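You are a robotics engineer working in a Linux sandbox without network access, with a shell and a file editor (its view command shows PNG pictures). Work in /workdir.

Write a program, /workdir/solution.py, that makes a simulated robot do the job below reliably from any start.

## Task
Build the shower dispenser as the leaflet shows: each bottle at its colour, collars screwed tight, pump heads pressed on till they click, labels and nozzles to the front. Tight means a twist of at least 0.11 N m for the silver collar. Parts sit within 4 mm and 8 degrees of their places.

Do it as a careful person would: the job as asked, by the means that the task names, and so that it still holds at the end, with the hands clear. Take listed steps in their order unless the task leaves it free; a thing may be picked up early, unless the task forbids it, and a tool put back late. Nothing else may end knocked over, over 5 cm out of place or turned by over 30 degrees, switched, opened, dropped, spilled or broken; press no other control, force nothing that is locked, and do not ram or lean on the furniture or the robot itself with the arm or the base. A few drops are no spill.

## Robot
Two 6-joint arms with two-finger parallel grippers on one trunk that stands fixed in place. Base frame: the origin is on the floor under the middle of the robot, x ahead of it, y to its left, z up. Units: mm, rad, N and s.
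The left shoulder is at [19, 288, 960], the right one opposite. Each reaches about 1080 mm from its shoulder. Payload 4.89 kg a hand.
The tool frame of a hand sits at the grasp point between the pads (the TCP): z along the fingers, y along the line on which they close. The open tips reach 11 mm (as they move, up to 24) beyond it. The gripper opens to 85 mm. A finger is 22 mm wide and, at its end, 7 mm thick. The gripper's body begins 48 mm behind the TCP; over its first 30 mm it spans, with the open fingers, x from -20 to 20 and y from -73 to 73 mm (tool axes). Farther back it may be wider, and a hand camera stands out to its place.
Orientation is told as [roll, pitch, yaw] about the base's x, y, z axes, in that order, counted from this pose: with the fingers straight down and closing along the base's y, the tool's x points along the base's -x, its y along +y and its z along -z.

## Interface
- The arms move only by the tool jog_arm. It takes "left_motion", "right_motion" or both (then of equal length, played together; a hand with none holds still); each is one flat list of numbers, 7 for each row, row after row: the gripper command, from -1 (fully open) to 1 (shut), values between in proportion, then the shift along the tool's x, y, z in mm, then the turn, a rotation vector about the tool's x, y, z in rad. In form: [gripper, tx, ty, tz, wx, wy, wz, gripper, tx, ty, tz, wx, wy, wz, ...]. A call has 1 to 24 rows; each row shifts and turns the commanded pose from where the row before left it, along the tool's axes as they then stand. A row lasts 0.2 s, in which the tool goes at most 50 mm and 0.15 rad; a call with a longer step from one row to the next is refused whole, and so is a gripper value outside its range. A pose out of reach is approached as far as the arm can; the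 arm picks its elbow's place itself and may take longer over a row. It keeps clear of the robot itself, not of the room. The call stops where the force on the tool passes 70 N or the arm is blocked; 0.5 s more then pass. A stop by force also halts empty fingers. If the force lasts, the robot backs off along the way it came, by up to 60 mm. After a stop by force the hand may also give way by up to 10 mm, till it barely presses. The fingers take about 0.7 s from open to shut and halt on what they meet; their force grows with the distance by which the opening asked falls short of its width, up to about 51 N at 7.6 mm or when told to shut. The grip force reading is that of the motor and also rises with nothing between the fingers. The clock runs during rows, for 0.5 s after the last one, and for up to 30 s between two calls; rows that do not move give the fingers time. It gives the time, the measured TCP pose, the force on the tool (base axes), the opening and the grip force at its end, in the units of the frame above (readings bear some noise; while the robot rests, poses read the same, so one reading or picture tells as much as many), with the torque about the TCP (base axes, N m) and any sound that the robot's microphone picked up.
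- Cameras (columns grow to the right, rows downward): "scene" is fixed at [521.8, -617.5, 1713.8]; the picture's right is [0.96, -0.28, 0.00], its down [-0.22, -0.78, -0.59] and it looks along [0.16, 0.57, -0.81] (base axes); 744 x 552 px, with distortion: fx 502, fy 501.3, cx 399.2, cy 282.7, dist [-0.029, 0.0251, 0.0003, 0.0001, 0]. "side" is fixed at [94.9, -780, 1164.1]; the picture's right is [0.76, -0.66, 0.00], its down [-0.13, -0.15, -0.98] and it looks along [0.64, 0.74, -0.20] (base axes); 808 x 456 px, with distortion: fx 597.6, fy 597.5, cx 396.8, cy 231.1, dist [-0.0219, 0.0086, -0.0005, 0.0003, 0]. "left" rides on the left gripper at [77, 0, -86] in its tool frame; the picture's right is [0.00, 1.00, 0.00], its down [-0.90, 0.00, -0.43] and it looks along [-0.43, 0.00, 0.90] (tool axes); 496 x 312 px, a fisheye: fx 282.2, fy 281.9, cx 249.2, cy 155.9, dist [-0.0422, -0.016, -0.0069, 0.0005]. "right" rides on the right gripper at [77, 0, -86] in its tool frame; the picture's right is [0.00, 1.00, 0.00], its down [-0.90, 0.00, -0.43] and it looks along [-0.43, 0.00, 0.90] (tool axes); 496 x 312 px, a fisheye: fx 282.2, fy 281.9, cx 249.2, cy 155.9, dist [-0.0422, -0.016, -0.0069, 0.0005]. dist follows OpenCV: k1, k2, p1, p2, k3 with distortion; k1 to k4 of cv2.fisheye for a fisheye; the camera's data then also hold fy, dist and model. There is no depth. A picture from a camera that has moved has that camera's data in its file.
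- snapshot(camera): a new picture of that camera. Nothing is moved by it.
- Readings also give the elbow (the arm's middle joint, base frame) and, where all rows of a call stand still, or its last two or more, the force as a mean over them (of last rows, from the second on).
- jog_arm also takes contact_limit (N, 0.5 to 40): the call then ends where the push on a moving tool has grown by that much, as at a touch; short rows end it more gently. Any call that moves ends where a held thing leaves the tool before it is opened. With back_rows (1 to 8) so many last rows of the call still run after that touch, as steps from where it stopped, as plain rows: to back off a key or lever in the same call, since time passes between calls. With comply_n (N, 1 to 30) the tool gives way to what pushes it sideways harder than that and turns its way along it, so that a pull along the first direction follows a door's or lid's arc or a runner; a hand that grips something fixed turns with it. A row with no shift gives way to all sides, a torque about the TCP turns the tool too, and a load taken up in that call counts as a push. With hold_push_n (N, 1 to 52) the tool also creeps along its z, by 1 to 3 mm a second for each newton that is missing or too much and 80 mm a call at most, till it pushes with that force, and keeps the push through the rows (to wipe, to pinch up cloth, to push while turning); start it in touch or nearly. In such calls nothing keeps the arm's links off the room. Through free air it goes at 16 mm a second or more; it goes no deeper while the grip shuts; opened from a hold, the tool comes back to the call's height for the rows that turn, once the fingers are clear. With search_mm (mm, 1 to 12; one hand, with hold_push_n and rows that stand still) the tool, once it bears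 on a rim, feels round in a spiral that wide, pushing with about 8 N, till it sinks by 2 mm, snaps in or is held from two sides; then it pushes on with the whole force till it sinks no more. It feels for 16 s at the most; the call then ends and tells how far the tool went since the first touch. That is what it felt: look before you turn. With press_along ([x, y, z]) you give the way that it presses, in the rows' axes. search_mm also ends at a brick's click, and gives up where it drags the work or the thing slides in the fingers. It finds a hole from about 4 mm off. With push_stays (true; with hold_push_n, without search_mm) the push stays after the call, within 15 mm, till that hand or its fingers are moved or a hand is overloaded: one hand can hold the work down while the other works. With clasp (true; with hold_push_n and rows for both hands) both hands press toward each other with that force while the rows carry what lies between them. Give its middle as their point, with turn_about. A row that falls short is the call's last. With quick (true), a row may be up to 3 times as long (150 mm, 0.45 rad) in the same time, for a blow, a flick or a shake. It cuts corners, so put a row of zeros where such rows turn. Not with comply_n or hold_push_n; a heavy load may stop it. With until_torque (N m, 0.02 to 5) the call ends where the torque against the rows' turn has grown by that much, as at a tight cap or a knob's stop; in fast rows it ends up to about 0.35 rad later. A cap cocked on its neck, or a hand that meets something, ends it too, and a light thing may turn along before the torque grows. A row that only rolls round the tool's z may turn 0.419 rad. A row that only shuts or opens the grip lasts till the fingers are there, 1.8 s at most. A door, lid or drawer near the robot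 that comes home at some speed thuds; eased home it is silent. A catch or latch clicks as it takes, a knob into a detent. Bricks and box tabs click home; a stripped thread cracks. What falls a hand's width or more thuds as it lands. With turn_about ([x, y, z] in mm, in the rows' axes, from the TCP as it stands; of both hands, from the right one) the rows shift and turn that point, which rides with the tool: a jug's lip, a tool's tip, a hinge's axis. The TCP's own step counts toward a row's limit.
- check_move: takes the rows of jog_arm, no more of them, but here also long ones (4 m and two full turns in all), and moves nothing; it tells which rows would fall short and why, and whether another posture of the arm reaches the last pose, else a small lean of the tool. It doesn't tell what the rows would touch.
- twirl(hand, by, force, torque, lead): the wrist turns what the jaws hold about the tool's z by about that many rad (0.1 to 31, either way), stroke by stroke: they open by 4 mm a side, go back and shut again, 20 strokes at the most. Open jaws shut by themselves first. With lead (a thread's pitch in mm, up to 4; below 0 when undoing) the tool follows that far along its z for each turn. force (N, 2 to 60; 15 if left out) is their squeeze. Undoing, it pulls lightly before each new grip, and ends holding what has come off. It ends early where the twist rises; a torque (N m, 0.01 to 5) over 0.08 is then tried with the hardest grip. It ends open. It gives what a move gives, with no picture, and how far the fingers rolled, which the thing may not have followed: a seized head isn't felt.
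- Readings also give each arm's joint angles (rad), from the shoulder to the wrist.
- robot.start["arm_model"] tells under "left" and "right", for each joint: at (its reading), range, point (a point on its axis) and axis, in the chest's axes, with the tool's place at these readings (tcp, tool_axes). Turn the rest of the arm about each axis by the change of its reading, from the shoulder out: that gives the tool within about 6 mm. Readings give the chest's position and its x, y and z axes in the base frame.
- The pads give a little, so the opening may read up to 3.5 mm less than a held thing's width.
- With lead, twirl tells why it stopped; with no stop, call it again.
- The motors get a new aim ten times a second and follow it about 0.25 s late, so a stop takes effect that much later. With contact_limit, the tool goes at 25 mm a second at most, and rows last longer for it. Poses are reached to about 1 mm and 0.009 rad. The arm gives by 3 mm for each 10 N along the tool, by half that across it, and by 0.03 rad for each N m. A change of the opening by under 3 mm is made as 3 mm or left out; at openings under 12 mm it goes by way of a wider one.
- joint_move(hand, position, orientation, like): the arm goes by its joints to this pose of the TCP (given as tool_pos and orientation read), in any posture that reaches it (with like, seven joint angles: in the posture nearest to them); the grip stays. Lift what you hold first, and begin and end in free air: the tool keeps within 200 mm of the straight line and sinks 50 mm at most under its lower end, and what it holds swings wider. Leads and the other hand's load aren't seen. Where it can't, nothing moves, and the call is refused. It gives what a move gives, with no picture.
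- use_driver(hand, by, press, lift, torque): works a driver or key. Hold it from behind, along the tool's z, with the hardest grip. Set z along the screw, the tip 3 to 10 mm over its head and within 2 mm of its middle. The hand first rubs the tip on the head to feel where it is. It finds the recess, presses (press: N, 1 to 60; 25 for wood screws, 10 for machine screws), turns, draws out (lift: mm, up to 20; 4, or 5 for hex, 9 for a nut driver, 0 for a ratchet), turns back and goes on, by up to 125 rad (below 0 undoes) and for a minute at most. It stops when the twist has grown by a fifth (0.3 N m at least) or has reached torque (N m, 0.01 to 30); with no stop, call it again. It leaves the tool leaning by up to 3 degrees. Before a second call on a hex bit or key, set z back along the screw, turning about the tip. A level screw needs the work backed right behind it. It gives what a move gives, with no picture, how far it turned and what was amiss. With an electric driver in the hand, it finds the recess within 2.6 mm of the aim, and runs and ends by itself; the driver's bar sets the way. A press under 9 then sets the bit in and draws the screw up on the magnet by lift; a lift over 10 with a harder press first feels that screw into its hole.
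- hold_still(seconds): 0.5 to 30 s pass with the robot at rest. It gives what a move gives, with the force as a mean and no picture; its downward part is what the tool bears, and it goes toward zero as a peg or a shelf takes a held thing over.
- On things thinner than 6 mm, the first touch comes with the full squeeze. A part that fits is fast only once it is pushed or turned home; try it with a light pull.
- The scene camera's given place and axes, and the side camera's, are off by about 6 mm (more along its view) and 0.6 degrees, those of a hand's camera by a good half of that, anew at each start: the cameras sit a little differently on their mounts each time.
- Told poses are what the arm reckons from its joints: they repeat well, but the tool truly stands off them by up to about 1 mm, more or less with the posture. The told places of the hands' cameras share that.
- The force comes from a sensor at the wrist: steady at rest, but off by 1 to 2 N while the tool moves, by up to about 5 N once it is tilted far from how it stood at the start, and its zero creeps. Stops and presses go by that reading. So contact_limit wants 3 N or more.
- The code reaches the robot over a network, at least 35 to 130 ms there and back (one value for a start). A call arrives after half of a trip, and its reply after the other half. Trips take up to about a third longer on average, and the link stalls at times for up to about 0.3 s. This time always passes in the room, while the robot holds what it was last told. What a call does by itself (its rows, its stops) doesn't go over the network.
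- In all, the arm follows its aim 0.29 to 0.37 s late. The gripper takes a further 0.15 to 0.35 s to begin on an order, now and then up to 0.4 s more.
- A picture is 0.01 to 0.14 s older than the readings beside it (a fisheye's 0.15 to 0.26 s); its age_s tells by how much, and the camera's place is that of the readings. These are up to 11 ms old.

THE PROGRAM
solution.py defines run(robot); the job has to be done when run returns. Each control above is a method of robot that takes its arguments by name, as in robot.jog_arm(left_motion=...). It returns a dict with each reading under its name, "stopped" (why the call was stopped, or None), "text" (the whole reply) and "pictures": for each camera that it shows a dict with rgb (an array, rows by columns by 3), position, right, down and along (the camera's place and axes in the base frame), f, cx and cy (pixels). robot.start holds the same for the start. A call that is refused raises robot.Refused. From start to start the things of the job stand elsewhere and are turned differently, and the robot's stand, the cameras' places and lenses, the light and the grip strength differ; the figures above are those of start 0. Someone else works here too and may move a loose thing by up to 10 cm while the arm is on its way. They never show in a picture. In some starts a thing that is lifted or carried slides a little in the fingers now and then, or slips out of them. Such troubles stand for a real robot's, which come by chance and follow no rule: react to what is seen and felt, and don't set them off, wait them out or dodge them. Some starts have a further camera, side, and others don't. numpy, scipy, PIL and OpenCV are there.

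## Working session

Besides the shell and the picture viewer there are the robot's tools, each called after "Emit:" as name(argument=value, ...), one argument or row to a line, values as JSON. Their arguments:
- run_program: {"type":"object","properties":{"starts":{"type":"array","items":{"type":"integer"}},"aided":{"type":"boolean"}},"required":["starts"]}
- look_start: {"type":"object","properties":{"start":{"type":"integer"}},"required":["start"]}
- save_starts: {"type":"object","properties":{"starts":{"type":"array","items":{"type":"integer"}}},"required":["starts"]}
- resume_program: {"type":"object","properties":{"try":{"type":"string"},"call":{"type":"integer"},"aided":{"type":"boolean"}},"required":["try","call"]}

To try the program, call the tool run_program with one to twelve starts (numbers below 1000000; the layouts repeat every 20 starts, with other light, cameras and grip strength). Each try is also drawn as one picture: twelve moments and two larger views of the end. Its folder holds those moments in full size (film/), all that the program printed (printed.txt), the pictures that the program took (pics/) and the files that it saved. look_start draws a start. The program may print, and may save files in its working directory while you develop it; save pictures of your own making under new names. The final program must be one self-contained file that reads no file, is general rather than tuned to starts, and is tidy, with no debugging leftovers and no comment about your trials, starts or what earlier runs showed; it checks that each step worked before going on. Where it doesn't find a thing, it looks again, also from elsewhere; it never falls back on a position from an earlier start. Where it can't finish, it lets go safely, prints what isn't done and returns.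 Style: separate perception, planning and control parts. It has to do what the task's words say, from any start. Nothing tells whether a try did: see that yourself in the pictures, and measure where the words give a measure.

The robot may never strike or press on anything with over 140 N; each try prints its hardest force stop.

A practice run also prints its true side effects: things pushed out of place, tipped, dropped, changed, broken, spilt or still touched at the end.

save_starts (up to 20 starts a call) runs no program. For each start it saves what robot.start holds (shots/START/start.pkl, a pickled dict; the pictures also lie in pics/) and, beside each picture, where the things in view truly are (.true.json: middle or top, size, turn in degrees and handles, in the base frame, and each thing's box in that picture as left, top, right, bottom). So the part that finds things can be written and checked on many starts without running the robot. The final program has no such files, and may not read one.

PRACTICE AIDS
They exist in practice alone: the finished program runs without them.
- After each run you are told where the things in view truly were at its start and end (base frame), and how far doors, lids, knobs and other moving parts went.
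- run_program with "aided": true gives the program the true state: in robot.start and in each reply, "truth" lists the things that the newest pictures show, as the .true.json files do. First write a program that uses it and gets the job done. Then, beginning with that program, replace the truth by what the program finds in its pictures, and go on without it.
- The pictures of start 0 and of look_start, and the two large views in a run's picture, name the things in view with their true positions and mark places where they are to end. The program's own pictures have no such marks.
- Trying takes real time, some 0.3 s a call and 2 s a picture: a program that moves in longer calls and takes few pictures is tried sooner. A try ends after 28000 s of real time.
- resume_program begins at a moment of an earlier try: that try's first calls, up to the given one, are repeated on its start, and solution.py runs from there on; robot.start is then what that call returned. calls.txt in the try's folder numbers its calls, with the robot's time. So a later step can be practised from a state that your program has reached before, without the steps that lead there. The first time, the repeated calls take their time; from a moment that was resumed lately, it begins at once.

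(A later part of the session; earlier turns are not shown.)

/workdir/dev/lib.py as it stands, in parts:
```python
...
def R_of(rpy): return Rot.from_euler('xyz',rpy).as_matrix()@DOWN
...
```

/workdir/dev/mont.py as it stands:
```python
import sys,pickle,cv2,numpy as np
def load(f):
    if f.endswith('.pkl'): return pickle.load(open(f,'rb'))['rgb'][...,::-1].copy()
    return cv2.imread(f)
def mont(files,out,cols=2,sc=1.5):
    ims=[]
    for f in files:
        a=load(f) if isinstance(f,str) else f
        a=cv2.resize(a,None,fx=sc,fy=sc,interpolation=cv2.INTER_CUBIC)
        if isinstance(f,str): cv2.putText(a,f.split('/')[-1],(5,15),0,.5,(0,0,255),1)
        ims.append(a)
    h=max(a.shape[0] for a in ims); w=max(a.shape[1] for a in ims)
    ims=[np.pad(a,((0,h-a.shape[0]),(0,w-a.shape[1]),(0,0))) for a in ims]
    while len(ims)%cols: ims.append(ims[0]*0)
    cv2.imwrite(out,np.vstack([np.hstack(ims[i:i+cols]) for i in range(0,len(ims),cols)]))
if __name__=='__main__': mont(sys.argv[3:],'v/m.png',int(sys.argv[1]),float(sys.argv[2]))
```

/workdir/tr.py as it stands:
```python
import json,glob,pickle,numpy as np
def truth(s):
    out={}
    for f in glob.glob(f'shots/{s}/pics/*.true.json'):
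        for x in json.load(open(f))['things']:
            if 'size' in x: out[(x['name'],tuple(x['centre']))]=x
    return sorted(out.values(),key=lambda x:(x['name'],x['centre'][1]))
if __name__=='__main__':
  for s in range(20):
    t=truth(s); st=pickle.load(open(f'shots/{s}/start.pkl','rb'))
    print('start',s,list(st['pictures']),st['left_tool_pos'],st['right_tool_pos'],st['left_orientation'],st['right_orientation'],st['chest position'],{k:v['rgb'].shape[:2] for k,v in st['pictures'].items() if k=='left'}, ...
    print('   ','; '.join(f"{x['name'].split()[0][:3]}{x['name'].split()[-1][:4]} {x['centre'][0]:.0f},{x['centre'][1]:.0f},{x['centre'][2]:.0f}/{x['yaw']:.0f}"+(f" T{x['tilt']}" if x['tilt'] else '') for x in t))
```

View /workdir/v/m1.png

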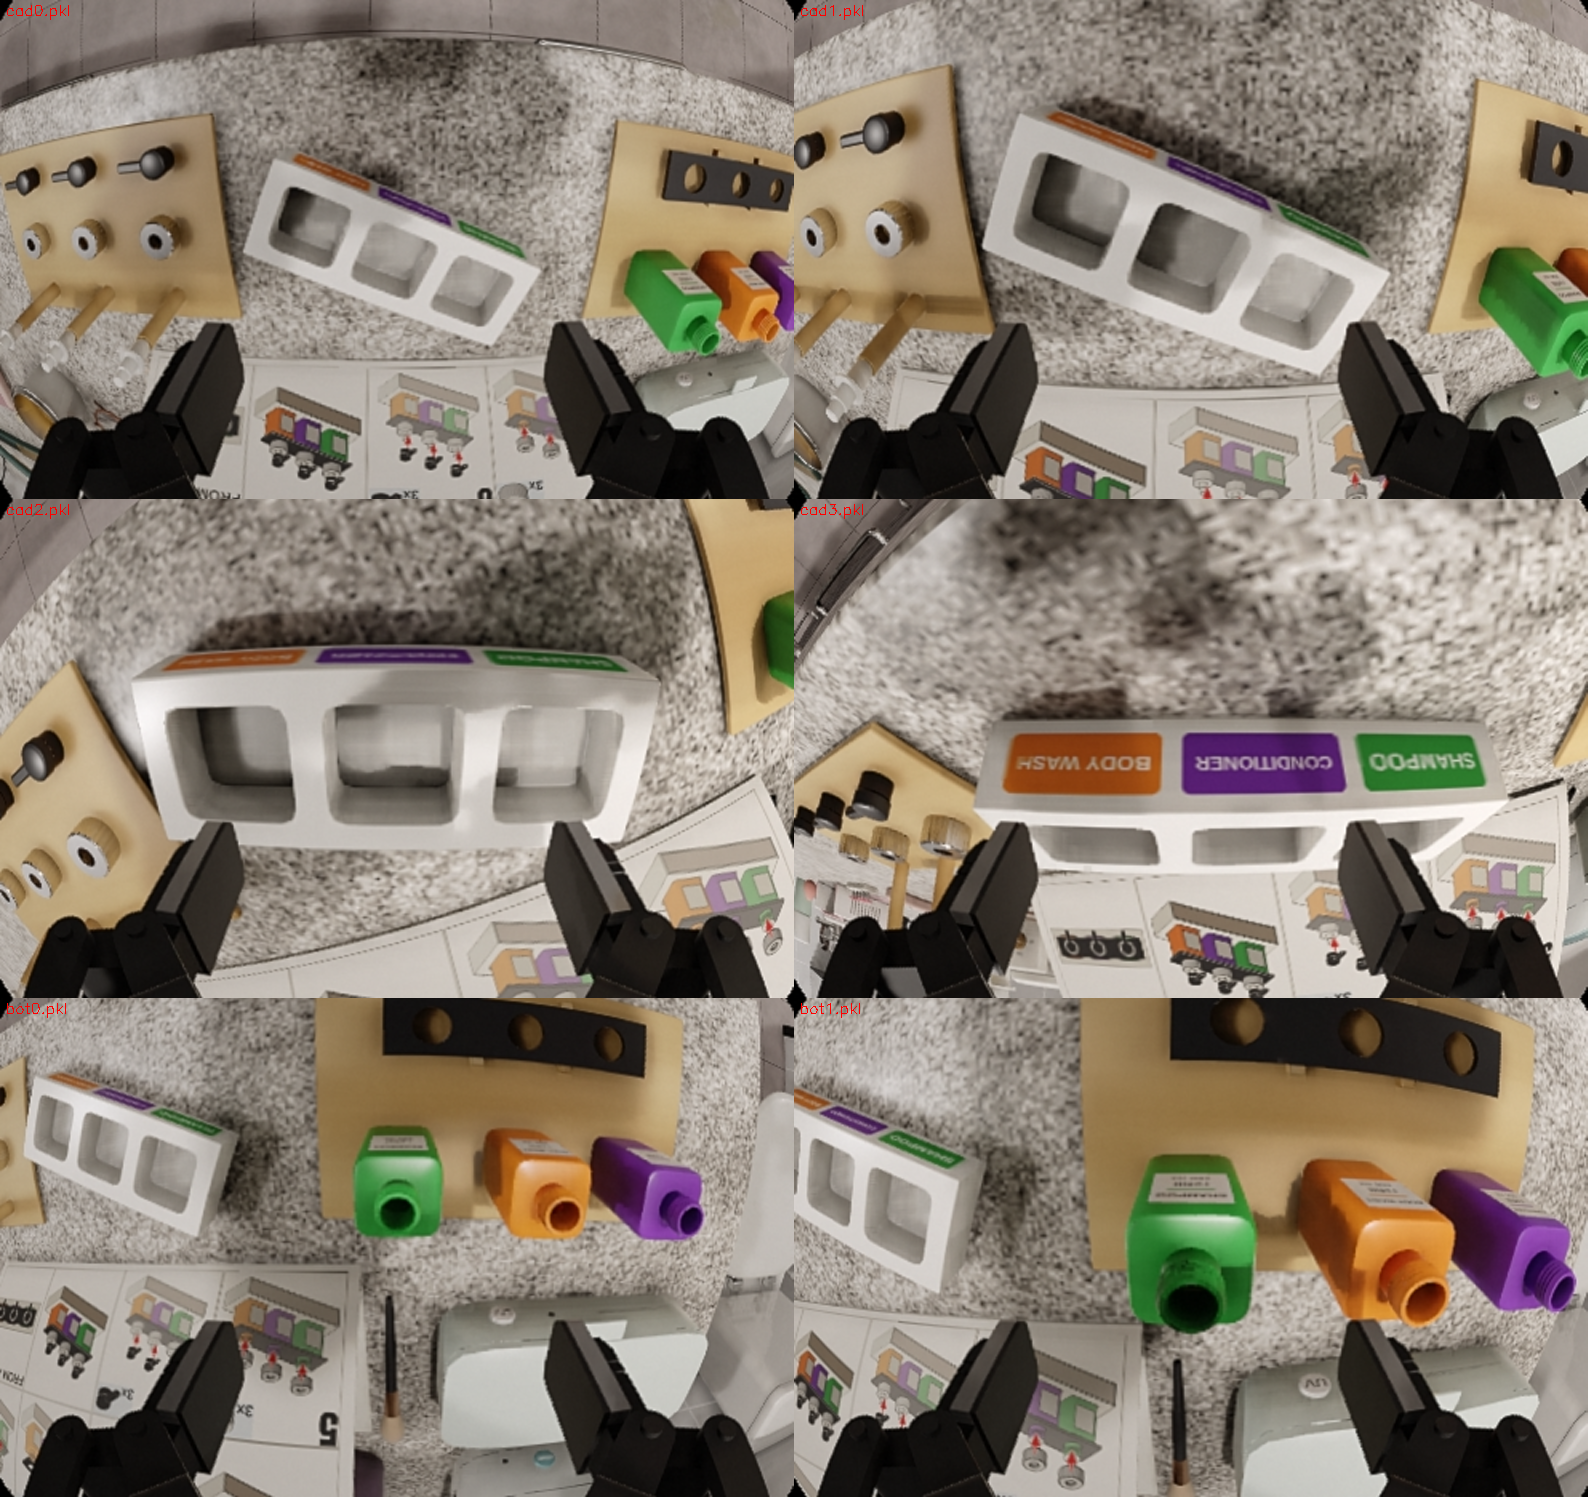

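View /workdir/v/m2.png

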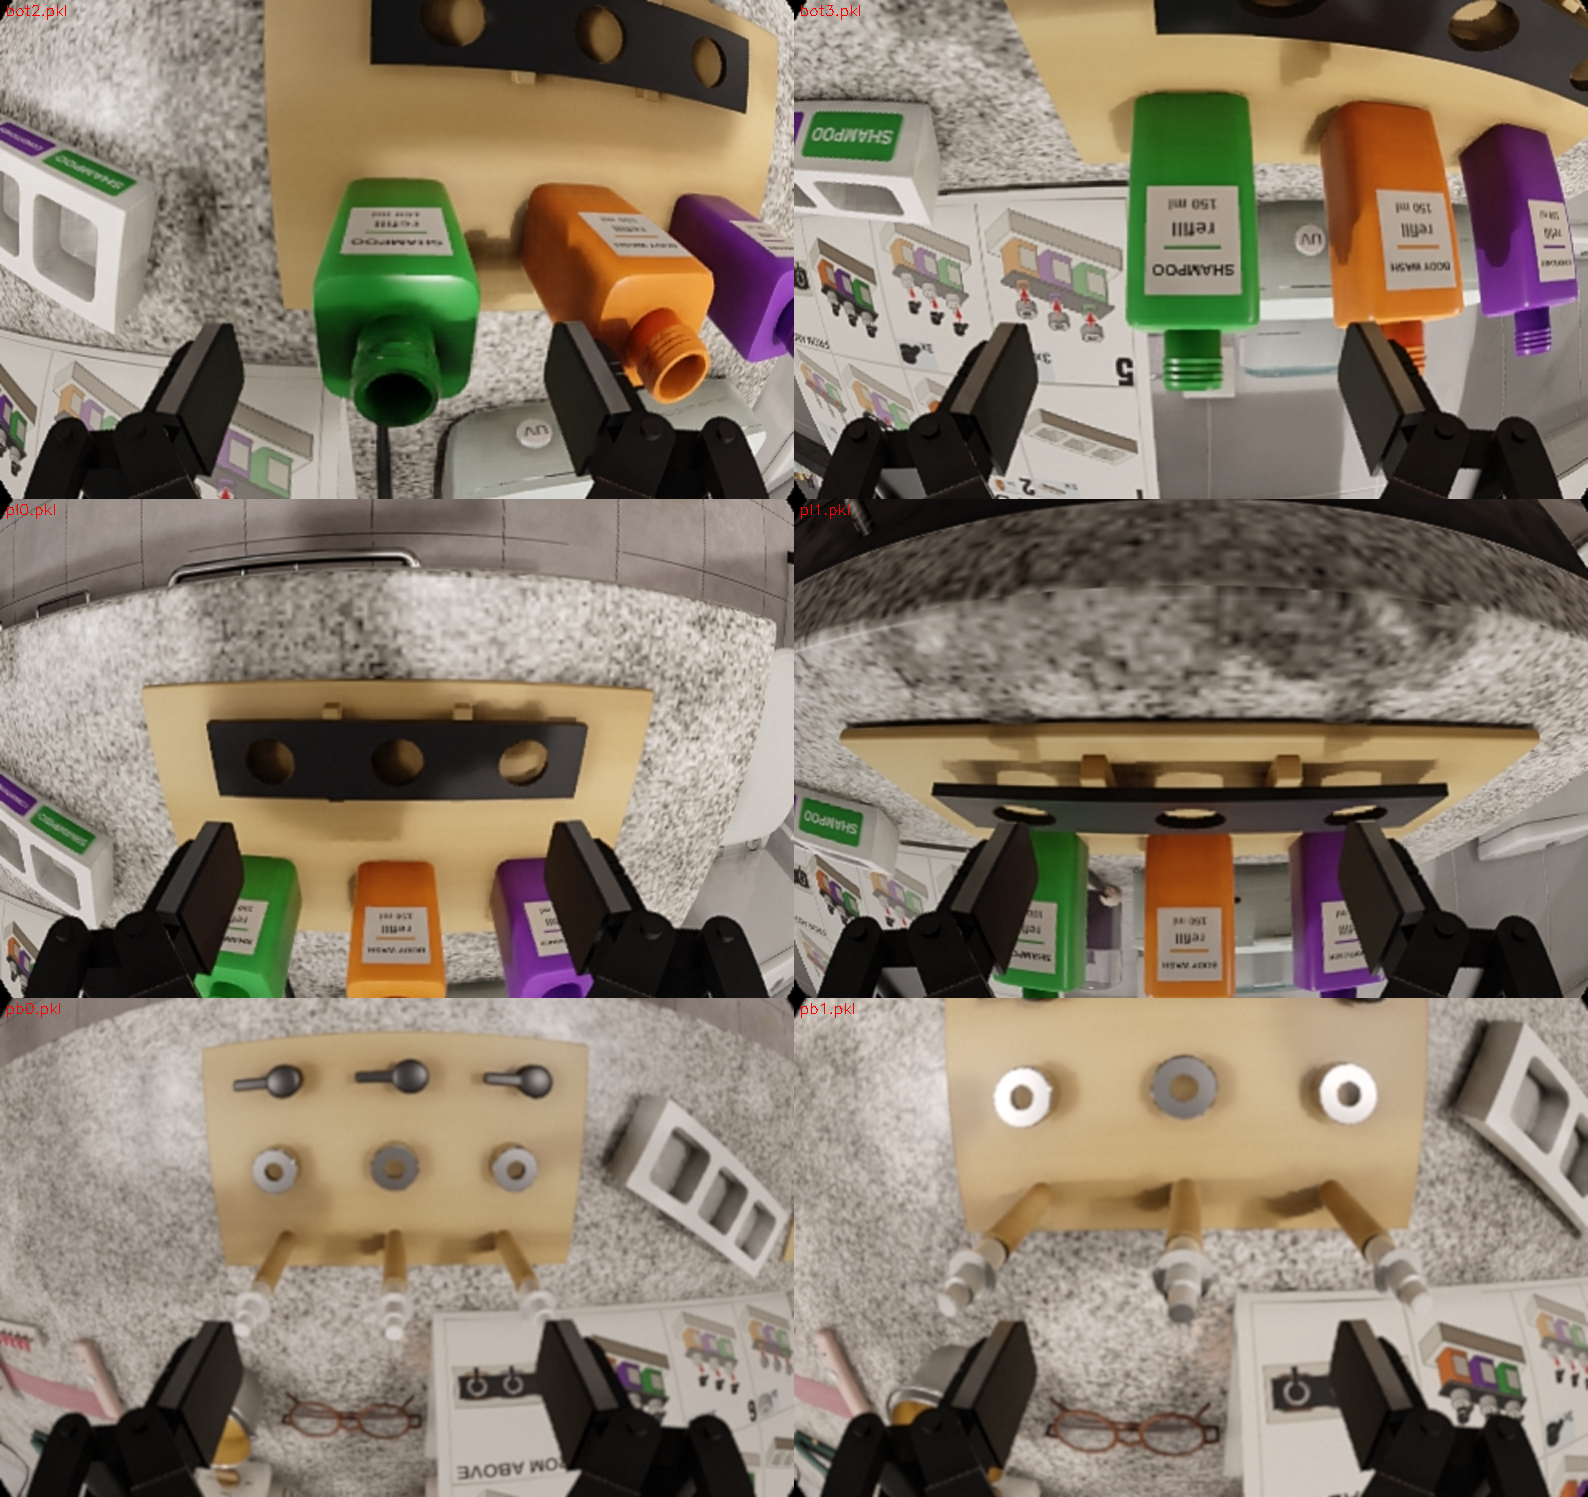

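View /workdir/v/m.png

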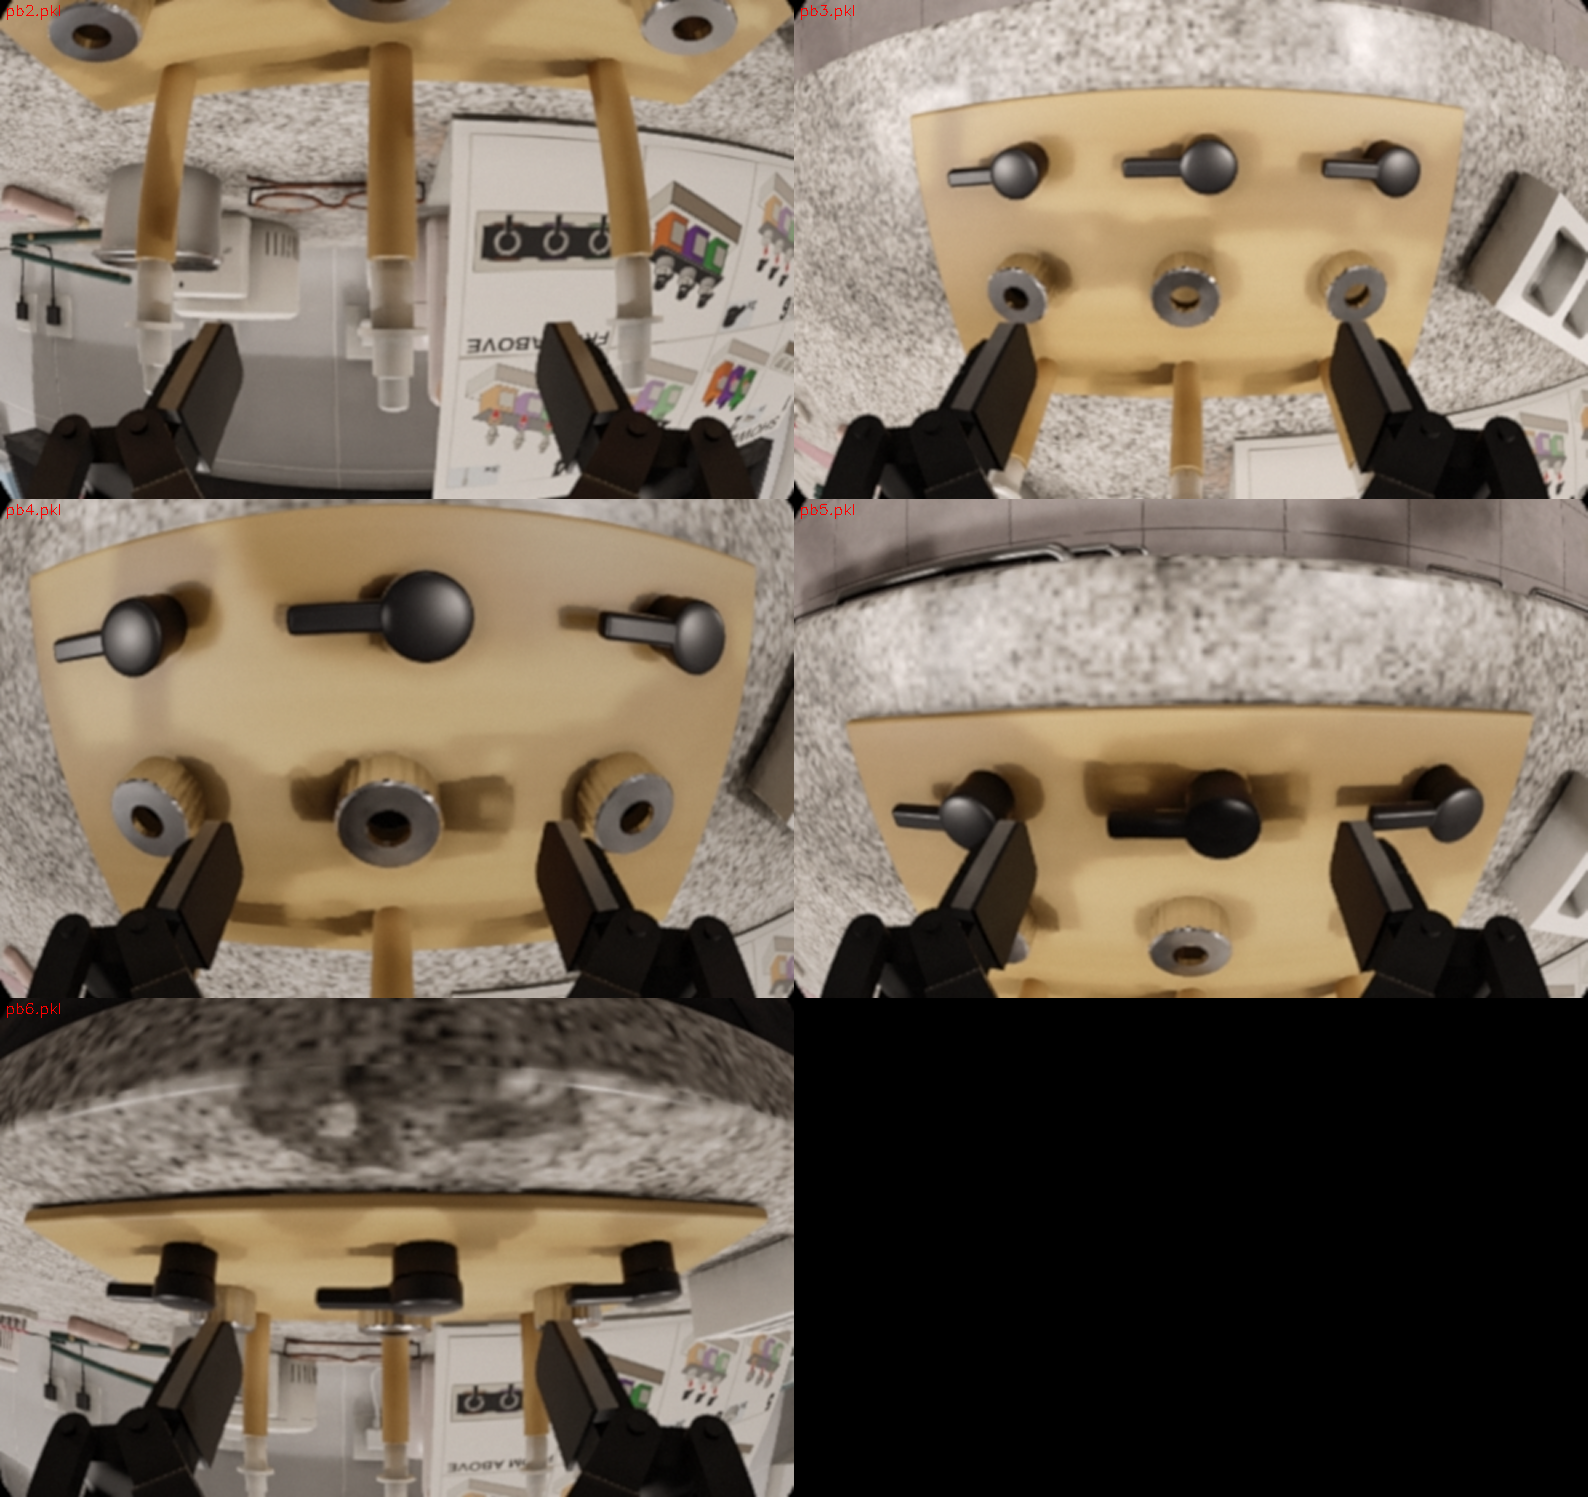

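```bash
cd /workdir; cat > /tmp/a.py <<'E'
import pickle,glob,numpy as np,sys
sys.path.insert(0,'dev'); from lib import *
np.set_printoptions(precision=4,suppress=True,linewidth=200)
for f in sorted(glob.glob('runs/003_start3/*.pkl')):
    p=pickle.load(open(f,'rb')); C=np.array([p['right'],p['down'],p['along']]).T
    print(f[-8:], p['R'].T@(p['position']-p['tcp']), (p['R'].T@C)[:,2],(p['R'].T@C)[:,0],p['age_s'])
for s in range(20):
    st=pickle.load(open(f'shots/{s}/start.pkl','rb'))
    o=[]
    for k in('left','right'):
        p=st['pictures'][k]; R=R_of(st[k+'_orientation']); o+=[R.T@(p['position']-st[k+'_tool_pos']),p['f'],p['cx'],p['cy'],p['dist'][0]]
    print(s,*o)
for s in [0,1,2,3]:
    st=pickle.load(open(f'shots/{s}/start.pkl','rb'))
    print(st['arm_model']['left']['point'][0],st['arm_model']['right']['point'][0])
import tr
BL,BR=np.array([60,420.]),np.array([60,-420.])
for s in range(20):
    t=tr.truth(s); c=[x for x in t if 'caddy' in x['name']][0]; y=np.radians(c['yaw']); P=np.array([np.array(c['centre'][:2])+k*60*np.array([np.cos(y),np.sin(y)]) for k in(-1,0,1)])
    print(s,np.linalg.norm(P-BL,axis=1).round(),np.linalg.norm(P-BR,axis=1).round())
E
PYTHONPATH=. python3 /tmp/a.py
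```

```text
Traceback (most recent call last):
  File "/tmp/a.py", line 2, in <module>
    sys.path.insert(0,'dev'); from lib import *
                              ^^^^^^^^^^^^^^^^^
  File "/workdir/dev/lib.py", line 1, in <module>
    import numpy as np, cv2, pickle, time
ModuleNotFoundError: No module named 'cv2'
```

```bash
cd /workdir; echo $PYTHONPATH; PYTHONPATH=$PYTHONPATH:. python3 /tmp/a.py
```

```text
bot0.pkl [ 76.6629   0.4859 -85.8108] [-0.4293  0.0002  0.9031] [ 0.0005  1.     -0.    ] 0.229
bot1.pkl [ 76.5721   0.7461 -86.1441] [-0.4306 -0.0006  0.9026] [0.0016 1.     0.0014] 0.219
bot2.pkl [ 76.2988   0.3569 -86.0009] [-0.4304 -0.0004  0.9027] [0.0013 1.     0.0011] 0.199
bot3.pkl [ 76.7258   0.3282 -86.2672] [-0.4298  0.0002  0.9029] [0.0006 1.     0.    ] 0.21
cad0.pkl [ 76.3718   0.4434 -85.8463] [-0.43   -0.0013  0.9027] [0.0007 1.     0.0018] 0.201
cad1.pkl [ 76.3716   0.4    -85.7474] [-0.4295  0.0007  0.9031] [ 0.0009  1.     -0.0003] 0.204
cad2.pkl [ 76.6669   0.1443 -85.8843] [-0.4295  0.      0.9031] [0.001  1.     0.0005] 0.207
cad3.pkl [ 76.8687   0.3003 -85.6384] [-0.4308  0.0009  0.9025] [ 0.0013  1.     -0.0002] 0.218
/pb0.pkl [ 76.3708  -1.3707 -85.3449] [-0.4296  0.0011  0.903 ] [ 0.0008  1.     -0.0008] 0.199
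/pb1.pkl [ 76.5  -1.5 -85.3] [-0.4296  0.0001  0.903 ] [0.0004 1.     0.    ] 0.178
/pb2.pkl [ 76.9766  -0.9583 -85.421 ] [-0.4291 -0.0011  0.9033] [0.0002 1.     0.0014] 0.198
/pb3.pkl [ 76.7559  -1.0741 -85.7041] [-0.4295 -0.0003  0.9031] [-0.0001  1.      0.0003] 0.207
/pb4.pkl [ 76.766   -1.3488 -85.8511] [-0.43    0.0006  0.9028] [0.0015 1.     0.    ] 0.2
/pb5.pkl [ 76.6082  -1.3489 -85.9811] [-0.4299  0.0006  0.9028] [ 0.0012  1.     -0.0001] 0.18
/pb6.pkl [ 76.8544  -1.4677 -85.6865] [-0.4285  0.001   0.9036] [ 0.0011  1.     -0.0005] 0.18
/pl0.pkl [ 76.3423   0.1721 -86.0292] [-0.429  -0.0006  0.9033] [0.0007 1.     0.0009] 0.197
/pl1.pkl [ 76.966    0.6276 -85.3185] [-0.4287  0.0004  0.9034] [0.001  1.     0.0001] 0.221
0 [ 77.3   0.1 -85.8] 282.2 249.2 155.9 -0.0422 [ 75.7      0.2286 -85.7006] 282.2 249.2 155.9 -0.0422
1 [ 76.6   0.3 -86.2] 282.2 249.2 155.9 -0.0422 [ 77.6713  -0.355  -85.8448] 282.2 249.2 155.9 -0.0422
2 [ 76.7722  -0.6    -86.0466] 282.2 249.2 155.9 -0.0422 [ 77.9285   0.1155 -85.856 ] 282.2 249.2 155.9 -0.0422
3 [ 76.6   0.4 -86.3] 282.2 249.2 155.9 -0.0422 [ 76.6284  -1.2    -85.8534] 282.2 249.2 155.9 -0.0422
4 [ 76.5595  -0.3    -86.3707] 282.2 249.2 155.9 -0.0422 [ 77.9   0.2 -85.7] 282.2 249.2 155.9 -0.0422
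5 [ 77.3  -0.1 -86.2] 282.2 249.2 155.9 -0.0422 [ 76.1012   0.5478 -85.8   ] 282.2 249.2 155.9 -0.0422
6 [ 76.4   0.  -86. ] 282.2 249.2 155.9 -0.0422 [ 77.5  -1.  -85.8] 282.2 249.2 155.9 -0.0422
7 [ 76.4   0.3 -85.9] 282.2 249.2 155.9 -0.0422 [ 77.2  -0.8 -85.9] 282.2 249.2 155.9 -0.0422
8 [ 77.    0.5 -86.1] 282.2 249.2 155.9 -0.0422 [ 75.3  -0.7 -84.4] 282.2 249.2 155.9 -0.0422
9 [ 77.3   0.4 -86. ] 282.2 249.2 155.9 -0.0422 [ 75.4286  -0.1285 -85.7515] 282.2 249.2 155.9 -0.0422
10 [ 76.9  -0.6 -86.1] 282.2 249.2 155.9 -0.0422 [ 76.8712   1.1    -85.5464] 282.2 249.2 155.9 -0.0422
11 [ 76.4009  -0.0012 -86.0002] 282.2 249.2 155.9 -0.0422 [ 77.397   -1.5548 -85.6   ] 282.2 249.2 155.9 -0.0422
12 [ 76.4  -0.3 -86.1] 282.2 249.2 155.9 -0.0422 [ 78.   0. -86.] 282.2 249.2 155.9 -0.0422
13 [ 76.9014  -0.6462 -86.4   ] 282.2 249.2 155.9 -0.0422 [ 77.5288   1.     -85.6552] 282.2 249.2 155.9 -0.0422
14 [ 77.1     -0.3726 -86.2994] 282.2 249.2 155.9 -0.0422 [ 76.6   1.5 -85.6] 282.2 249.2 155.9 -0.0422
15 [ 76.7  -0.4 -86.3] 282.2 249.2 155.9 -0.0422 [ 77.2   1.2 -85.7] 282.2 249.2 155.9 -0.0422
16 [ 76.3281   0.053  -86.0528] 282.2 249.2 155.9 -0.0422 [ 78.171   -0.4    -85.4438] 282.2 249.2 155.9 -0.0422
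17 [ 77.1   0.2 -86.2] 282.2 249.2 155.9 -0.0422 [ 75.5     -0.129  -85.5004] 282.2 249.2 155.9 -0.0422
18 [ 77.5002  -0.045  -86.    ] 282.2 249.2 155.9 -0.0422 [ 76.5   0.9 -85.6] 282.2 249.2 155.9 -0.0422
19 [ 77.4  -0.1 -86. ] 282.2 249.2 155.9 -0.0422 [ 76.    1.  -85.7] 282.2 249.2 155.9 -0.0422
[60.0, 420.0, 0.0] [60.0, -420.0, 0.0]
[60.0, 420.0, 0.0] [60.0, -420.0, 0.0]
[60.0, 420.0, 0.0] [60.0, -420.0, 0.0]
[60.0, 420.0, 0.0] [60.0, -420.0, 0.0]
0 [893. 833. 773.] [739. 714. 693.]
1 [715. 732. 754.] [892. 849. 808.]
2 [646. 672. 702.] [812. 770. 730.]
3 [668. 670. 676.] [848. 793. 738.]
4 [704. 759. 814.] [727. 722. 722.]
5 [607. 653. 701.] [710. 682. 657.]
6 [676. 695. 718.] [669. 729. 789.]
7 [629. 654. 683.] [626. 684. 742.]
8 [784. 739. 697.] [745. 691. 639.]
9 [732. 768. 807.] [686. 743. 801.]
10 [676. 623. 572.] [734. 746. 763.]
11 [713. 654. 595.] [804. 793. 787.]
12 [667. 693. 722.] [665. 724. 783.]
13 [722. 667. 613.] [726. 687. 651.]
14 [762. 767. 777.] [680. 738. 796.]
15 [750. 760. 775.] [790. 740. 691.]
16 [726. 785. 845.] [693. 717. 746.]
17 [670. 710. 754.] [818. 792. 770.]
18 [721. 750. 783.] [923. 891. 863.]
19 [714. 701. 694.] [677. 730. 783.]
```

```bash
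cd /workdir
cat > dev/cal.py <<'E'
import numpy as np, cv2
from scipy.optimize import least_squares
from scipy.spatial.transform import Rotation as Rot
class View:
    def __init__(s,pic,mount=np.zeros(6),use_tool=False):
        s.pic=pic; s.rgb=pic['rgb']; s.k=np.array(pic['dist']); s.f=np.array([pic['f'],pic['fy']]); s.c=np.array([pic['cx'],pic['cy']])
        s.R0=np.array([pic['right'],pic['down'],pic['along']]).T; s.p0=np.array(pic['position'],float)
        if use_tool:
            a=np.arctan2(.4296,.9031); s.R0=pic['R']@np.array([[0,1,0],[-np.cos(a),0,-np.sin(a)],[-np.sin(a),0,np.cos(a)]]).T; s.p0=pic['tcp']+pic['R']@[77,0,-86]
        s.set(mount)
    def set(s,m):
        s.R=s.R0@Rot.from_rotvec(m[3:6]).as_matrix(); s.p=s.p0+s.R0@m[:3]; return s
    def project(s,P):
        c=(np.asarray(P,float)-s.p)@s.R; r=np.hypot(c[...,0],c[...,1])+1e-9; t=np.minimum(np.arctan2(r,c[...,2]),1.35); t2=t*t; k=s.k
        d=t*(1+t2*(k[0]+t2*(k[1]+t2*(k[2]+t2*k[3]))))
        return c[...,:2]*(d/r)[...,None]*s.f+s.c
    def rays(s,uv):
        x=(np.asarray(uv,float)-s.c)/s.f; d=np.linalg.norm(x,axis=-1)+1e-9; t=d.copy(); k=s.k
        for _ in range(8): t2=t*t; t=d/(1+t2*(k[0]+t2*(k[1]+t2*(k[2]+t2*k[3]))))
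        return np.concatenate([x*(np.sin(t)/d)[...,None],np.cos(t)[...,None]],-1)@s.R.T
    def hit(s,uv,z):
        r=s.rays(uv); return s.p+r*((z-s.p[2])/r[...,2])[...,None]
    def warp(s,P,img=None,interp=cv2.INTER_LINEAR):
        uv=s.project(P).astype(np.float32); return cv2.remap(s.rgb if img is None else img,uv[...,0],uv[...,1],interp)
def grid(c,half,res,z):
    xs=np.arange(-half[0],half[0]+1e-6,res)+c[0]; ys=np.arange(-half[1],half[1]+1e-6,res)+c[1]
    X,Y=np.meshgrid(xs,ys,indexing='ij'); return np.stack([X,Y,np.full_like(X,z)],-1)
def texture(v,G):
    g=cv2.cvtColor(v.rgb,cv2.COLOR_RGB2GRAY).astype(np.float32); m=np.ones_like(g); m[195:,:160]=0; m[195:,335:]=0; m[:3]=m[-3:]=0; m[:,:8]=m[:,-8:]=0
    o=np.log(v.warp(G,g,cv2.INTER_CUBIC).clip(0)+20); ok=v.warp(G,m)>.99
    hp=cv2.GaussianBlur(o,(0,0),1.)-cv2.GaussianBlur(o,(0,0),4)
    return np.clip(hp,-.12,.12)*ok,ok
def matches(views,G,rad,h=14):
    T=[texture(v,G) for v in views]; out=[]
    for i in range(len(views)):
        for j in range(i+1,len(views)):
            both=cv2.erode((T[i][1]&T[j][1]).astype(np.uint8),np.ones((2*h+2*rad+1,)*2,np.uint8),borderValue=0)
            for a in range(0,G.shape[0],2*h):
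                for b in range(0,G.shape[1],2*h):
                    if not both[a,b]: continue
                    t=T[i][0][a-h:a+h+1,b-h:b+h+1]
                    if np.median(np.abs(t))<.012: continue
                    r=cv2.matchTemplate(T[j][0][a-h-rad:a+h+rad+1,b-h-rad:b+h+rad+1],t,cv2.TM_CCOEFF_NORMED)
                    y,x=np.unravel_index(r.argmax(),r.shape)
                    if r[y,x]<.6 or min(y,x)==0 or max(y,x)==2*rad: continue
                    sub=lambda l,c,n:(l-n)/(2*(l-2*c+n))
                    d=np.array([y-rad+sub(*r[y-1:y+2,x]),x-rad+sub(*r[y,x-1:x+2]),0])*(G[1,0,0]-G[0,0,0])
                    out.append([i,j,*views[i].project(G[a,b]),*views[j].project(G[a,b]+d)])
    return np.array(out)
def calibrate(views,c,z,half=(200,300),verbose=True):
    x=np.array([0,0,0,0,0,0,z],float)
    for rad in(14,5,3):
        M=matches(views,grid(c,half,1.,x[6]),rad); I,J=M[:,0].astype(int),M[:,1].astype(int)
        def res(x):
            A=np.zeros((len(M),3)); B=A.copy()
            for k,v in enumerate(views):
                v.set(x); A[I==k]=v.hit(M[I==k,2:4],x[6]); B[J==k]=v.hit(M[J==k,4:6],x[6])
            return np.r_[(A-B)[:,:2].ravel(),x[:3]/30,x[3:6]*10]
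        for fs in((3,1,.4) if rad==14 else (.4,)): x=least_squares(res,x,loss='cauchy',f_scale=fs,x_scale=[1,1,1,.005,.005,.005,1]).x
        r=res(x)[:-6].reshape(-1,2)
        if verbose: print(len(M),x.round(4),np.median(np.abs(r)).round(3))
    return x,M,r
E
cat > /tmp/a.py <<'E'
import pickle,glob,numpy as np,sys,time
sys.path.insert(0,'dev'); from cal import *
np.set_printoptions(precision=4,suppress=True,linewidth=200)
ld=lambda n:pickle.load(open(f'runs/003_start3/{n}.pkl','rb'))
for ut in(0,1):
  for names,c in(('cad0 cad1 cad2 cad3 bot0 bot1 bot2 pl0',(650,200)),('pb0 pb1 pb2 pb3 pb5 pb6',(650,-155))):
    t=time.time(); V=[View(ld(n),use_tool=ut) for n in names.split()]
    x,M,r=calibrate(V,c,838); print(time.time()-t)
    if not ut:
      for i in range(len(V)):
        for j in range(len(V)):
            k=(M[:,0]==i)&(M[:,1]==j)
            if k.sum()>3: print(i,j,k.sum(),np.median(r[k],0).round(2),end=' | ')
    print()
E
python3 /tmp/a.py
```

```text
590 [  6.3395   1.3799   2.2498  -0.0018  -0.0016   0.0011 838.5699] 0.951
595 [  6.1612   1.3112   2.2374  -0.0014  -0.0014   0.0012 838.4659] 0.595
544 [  6.1428   1.2233   2.282   -0.0017  -0.0012   0.0011 838.3512] 0.461
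2.5505805015563965
0 1 66 [-0.06 -1.42] | 0 2 35 [-0.19 -1.29] | 0 3 23 [-0.12 -2.08] | 0 4 47 [-0.27 -1.72] | 0 5 17 [-0.08 -1.1 ] | 0 6 10 [-0.21  0.5 ] | 0 7 16 [ 0.2  -0.61] | 1 2 31 [-0.    0.31] | 1 3 15 [-0.12 -0.42] | 1 4 33 [-0.15 -0.21] | 1 5 14 [0.14 0.81] | 1 6 5 [-0.    2.17] | 1 7 13 [0.2  1.21] | 2 3 18 [-0.04 -0.25] | 2 4 24 [-0.18 -0.37] | 2 5 15 [0.01 0.63] | 2 6 6 [-0.06  1.9 ] | 2 7 4 [0.08 1.32] | 3 4 16 [-0.18  0.06] | 3 5 10 [0.15 1.07] | 3 7 5 [0.11 2.08] | 4 5 47 [-0.05  0.76] | 4 6 16 [-0.2   2.05] | 4 7 13 [0.27 1.45] | 5 6 29 [-0.17  1.44] | 5 7 8 [-0.07  0.86] | 6 7 6 [ 0.02 -0.84] | 
181 [-11.0777   1.6074   0.4098   0.0001  -0.0041   0.0009 838.6572] 0.744
214 [  2.6345   1.2638   0.148    0.001   -0.0021   0.0031 838.2506] 0.465
197 [  6.9619   1.1243   0.1136   0.0009  -0.002    0.0031 838.1457] 0.395
1.3316843509674072
0 1 62 [0.03 0.73] | 0 2 19 [ 0.03 -0.1 ] | 0 3 39 [0.3  0.31] | 1 2 16 [ 0.04 -0.74] | 1 3 22 [ 0.11 -0.41] | 2 3 10 [0.88 0.53] | 3 4 14 [-0.39 -0.19] | 3 5 7 [-0.16 -0.41] | 4 5 5 [ 0.23 -0.58] | 
584 [  5.5863   2.4212   2.5708  -0.0012  -0.001   -0.     838.9889] 0.886
601 [  5.2498   1.9949   2.5981  -0.0014   0.0005   0.0001 838.6935] 0.7
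575 [  5.2867   1.9079   2.6295  -0.0017   0.0004   0.0001 838.6041] 0.619
2.309678792953491

186 [ -2.4947   1.0686   0.3047  -0.0001  -0.0025   0.     838.7884] 0.522
205 [ -2.0997   1.1041   0.081    0.0003  -0.       0.0026 838.6124] 0.279
194 [ -5.8396   1.1085  -0.0572  -0.0001   0.0003   0.0028 838.5634] 0.251
1.259941577911377
```

```bash
cd /workdir; cat > /tmp/a.py <<'E'
import pickle,glob,numpy as np,sys,time
sys.path.insert(0,'dev'); from cal import *
ld=lambda n:pickle.load(open(f'runs/003_start3/{n}.pkl','rb'))
mL=np.array([0,1.3,2.25,-.0015,-.0012,.001]); mR=np.array([0,1.1,0,0,-.002,.003])
def vert(v,x,y0,z0,z1,hw,res=.125):
    ys=np.arange(-hw,hw,res); zs=np.arange(z1,z0,-res); Z,Y=np.meshgrid(zs,ys+y0,indexing='ij')
    a=v.warp(np.stack([np.full_like(Y,x),Y,Z],-1),interp=cv2.INTER_CUBIC)[...,::-1].copy()
    for z in range(int(z0)//5*5+5,int(z1),5):
        r=int((z1-z)/res); cv2.line(a,(0,r),(12,r),(0,0,255)); cv2.putText(a,str(z),(14,r+4),0,.35,(0,0,255))
    for y in range(-hw//5*5+5,hw,5):
        c=int((y+hw)/res); cv2.line(a,(c,0),(c,12),(0,0,255)); cv2.putText(a,str(y),(c-6,24),0,.35,(0,0,255))
    return a
A=vert(View(ld('bot3'),mL),680,323,840,970,30); B=vert(View(ld('pb2'),mR),697,-155,840,970,20); C=vert(View(ld('pb6'),mR),580,-156,840,880,30)
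D=vert(View(ld('pl1'),mL),571,404,835,875,30); E=vert(View(ld('bot3'),mL),657.5,323,890,940,30)
cv2.imwrite('v/m.png',np.hstack([A,B,np.vstack([C,D,E])]))
E
python3 /tmp/a.py
```

```text
(no output)
```

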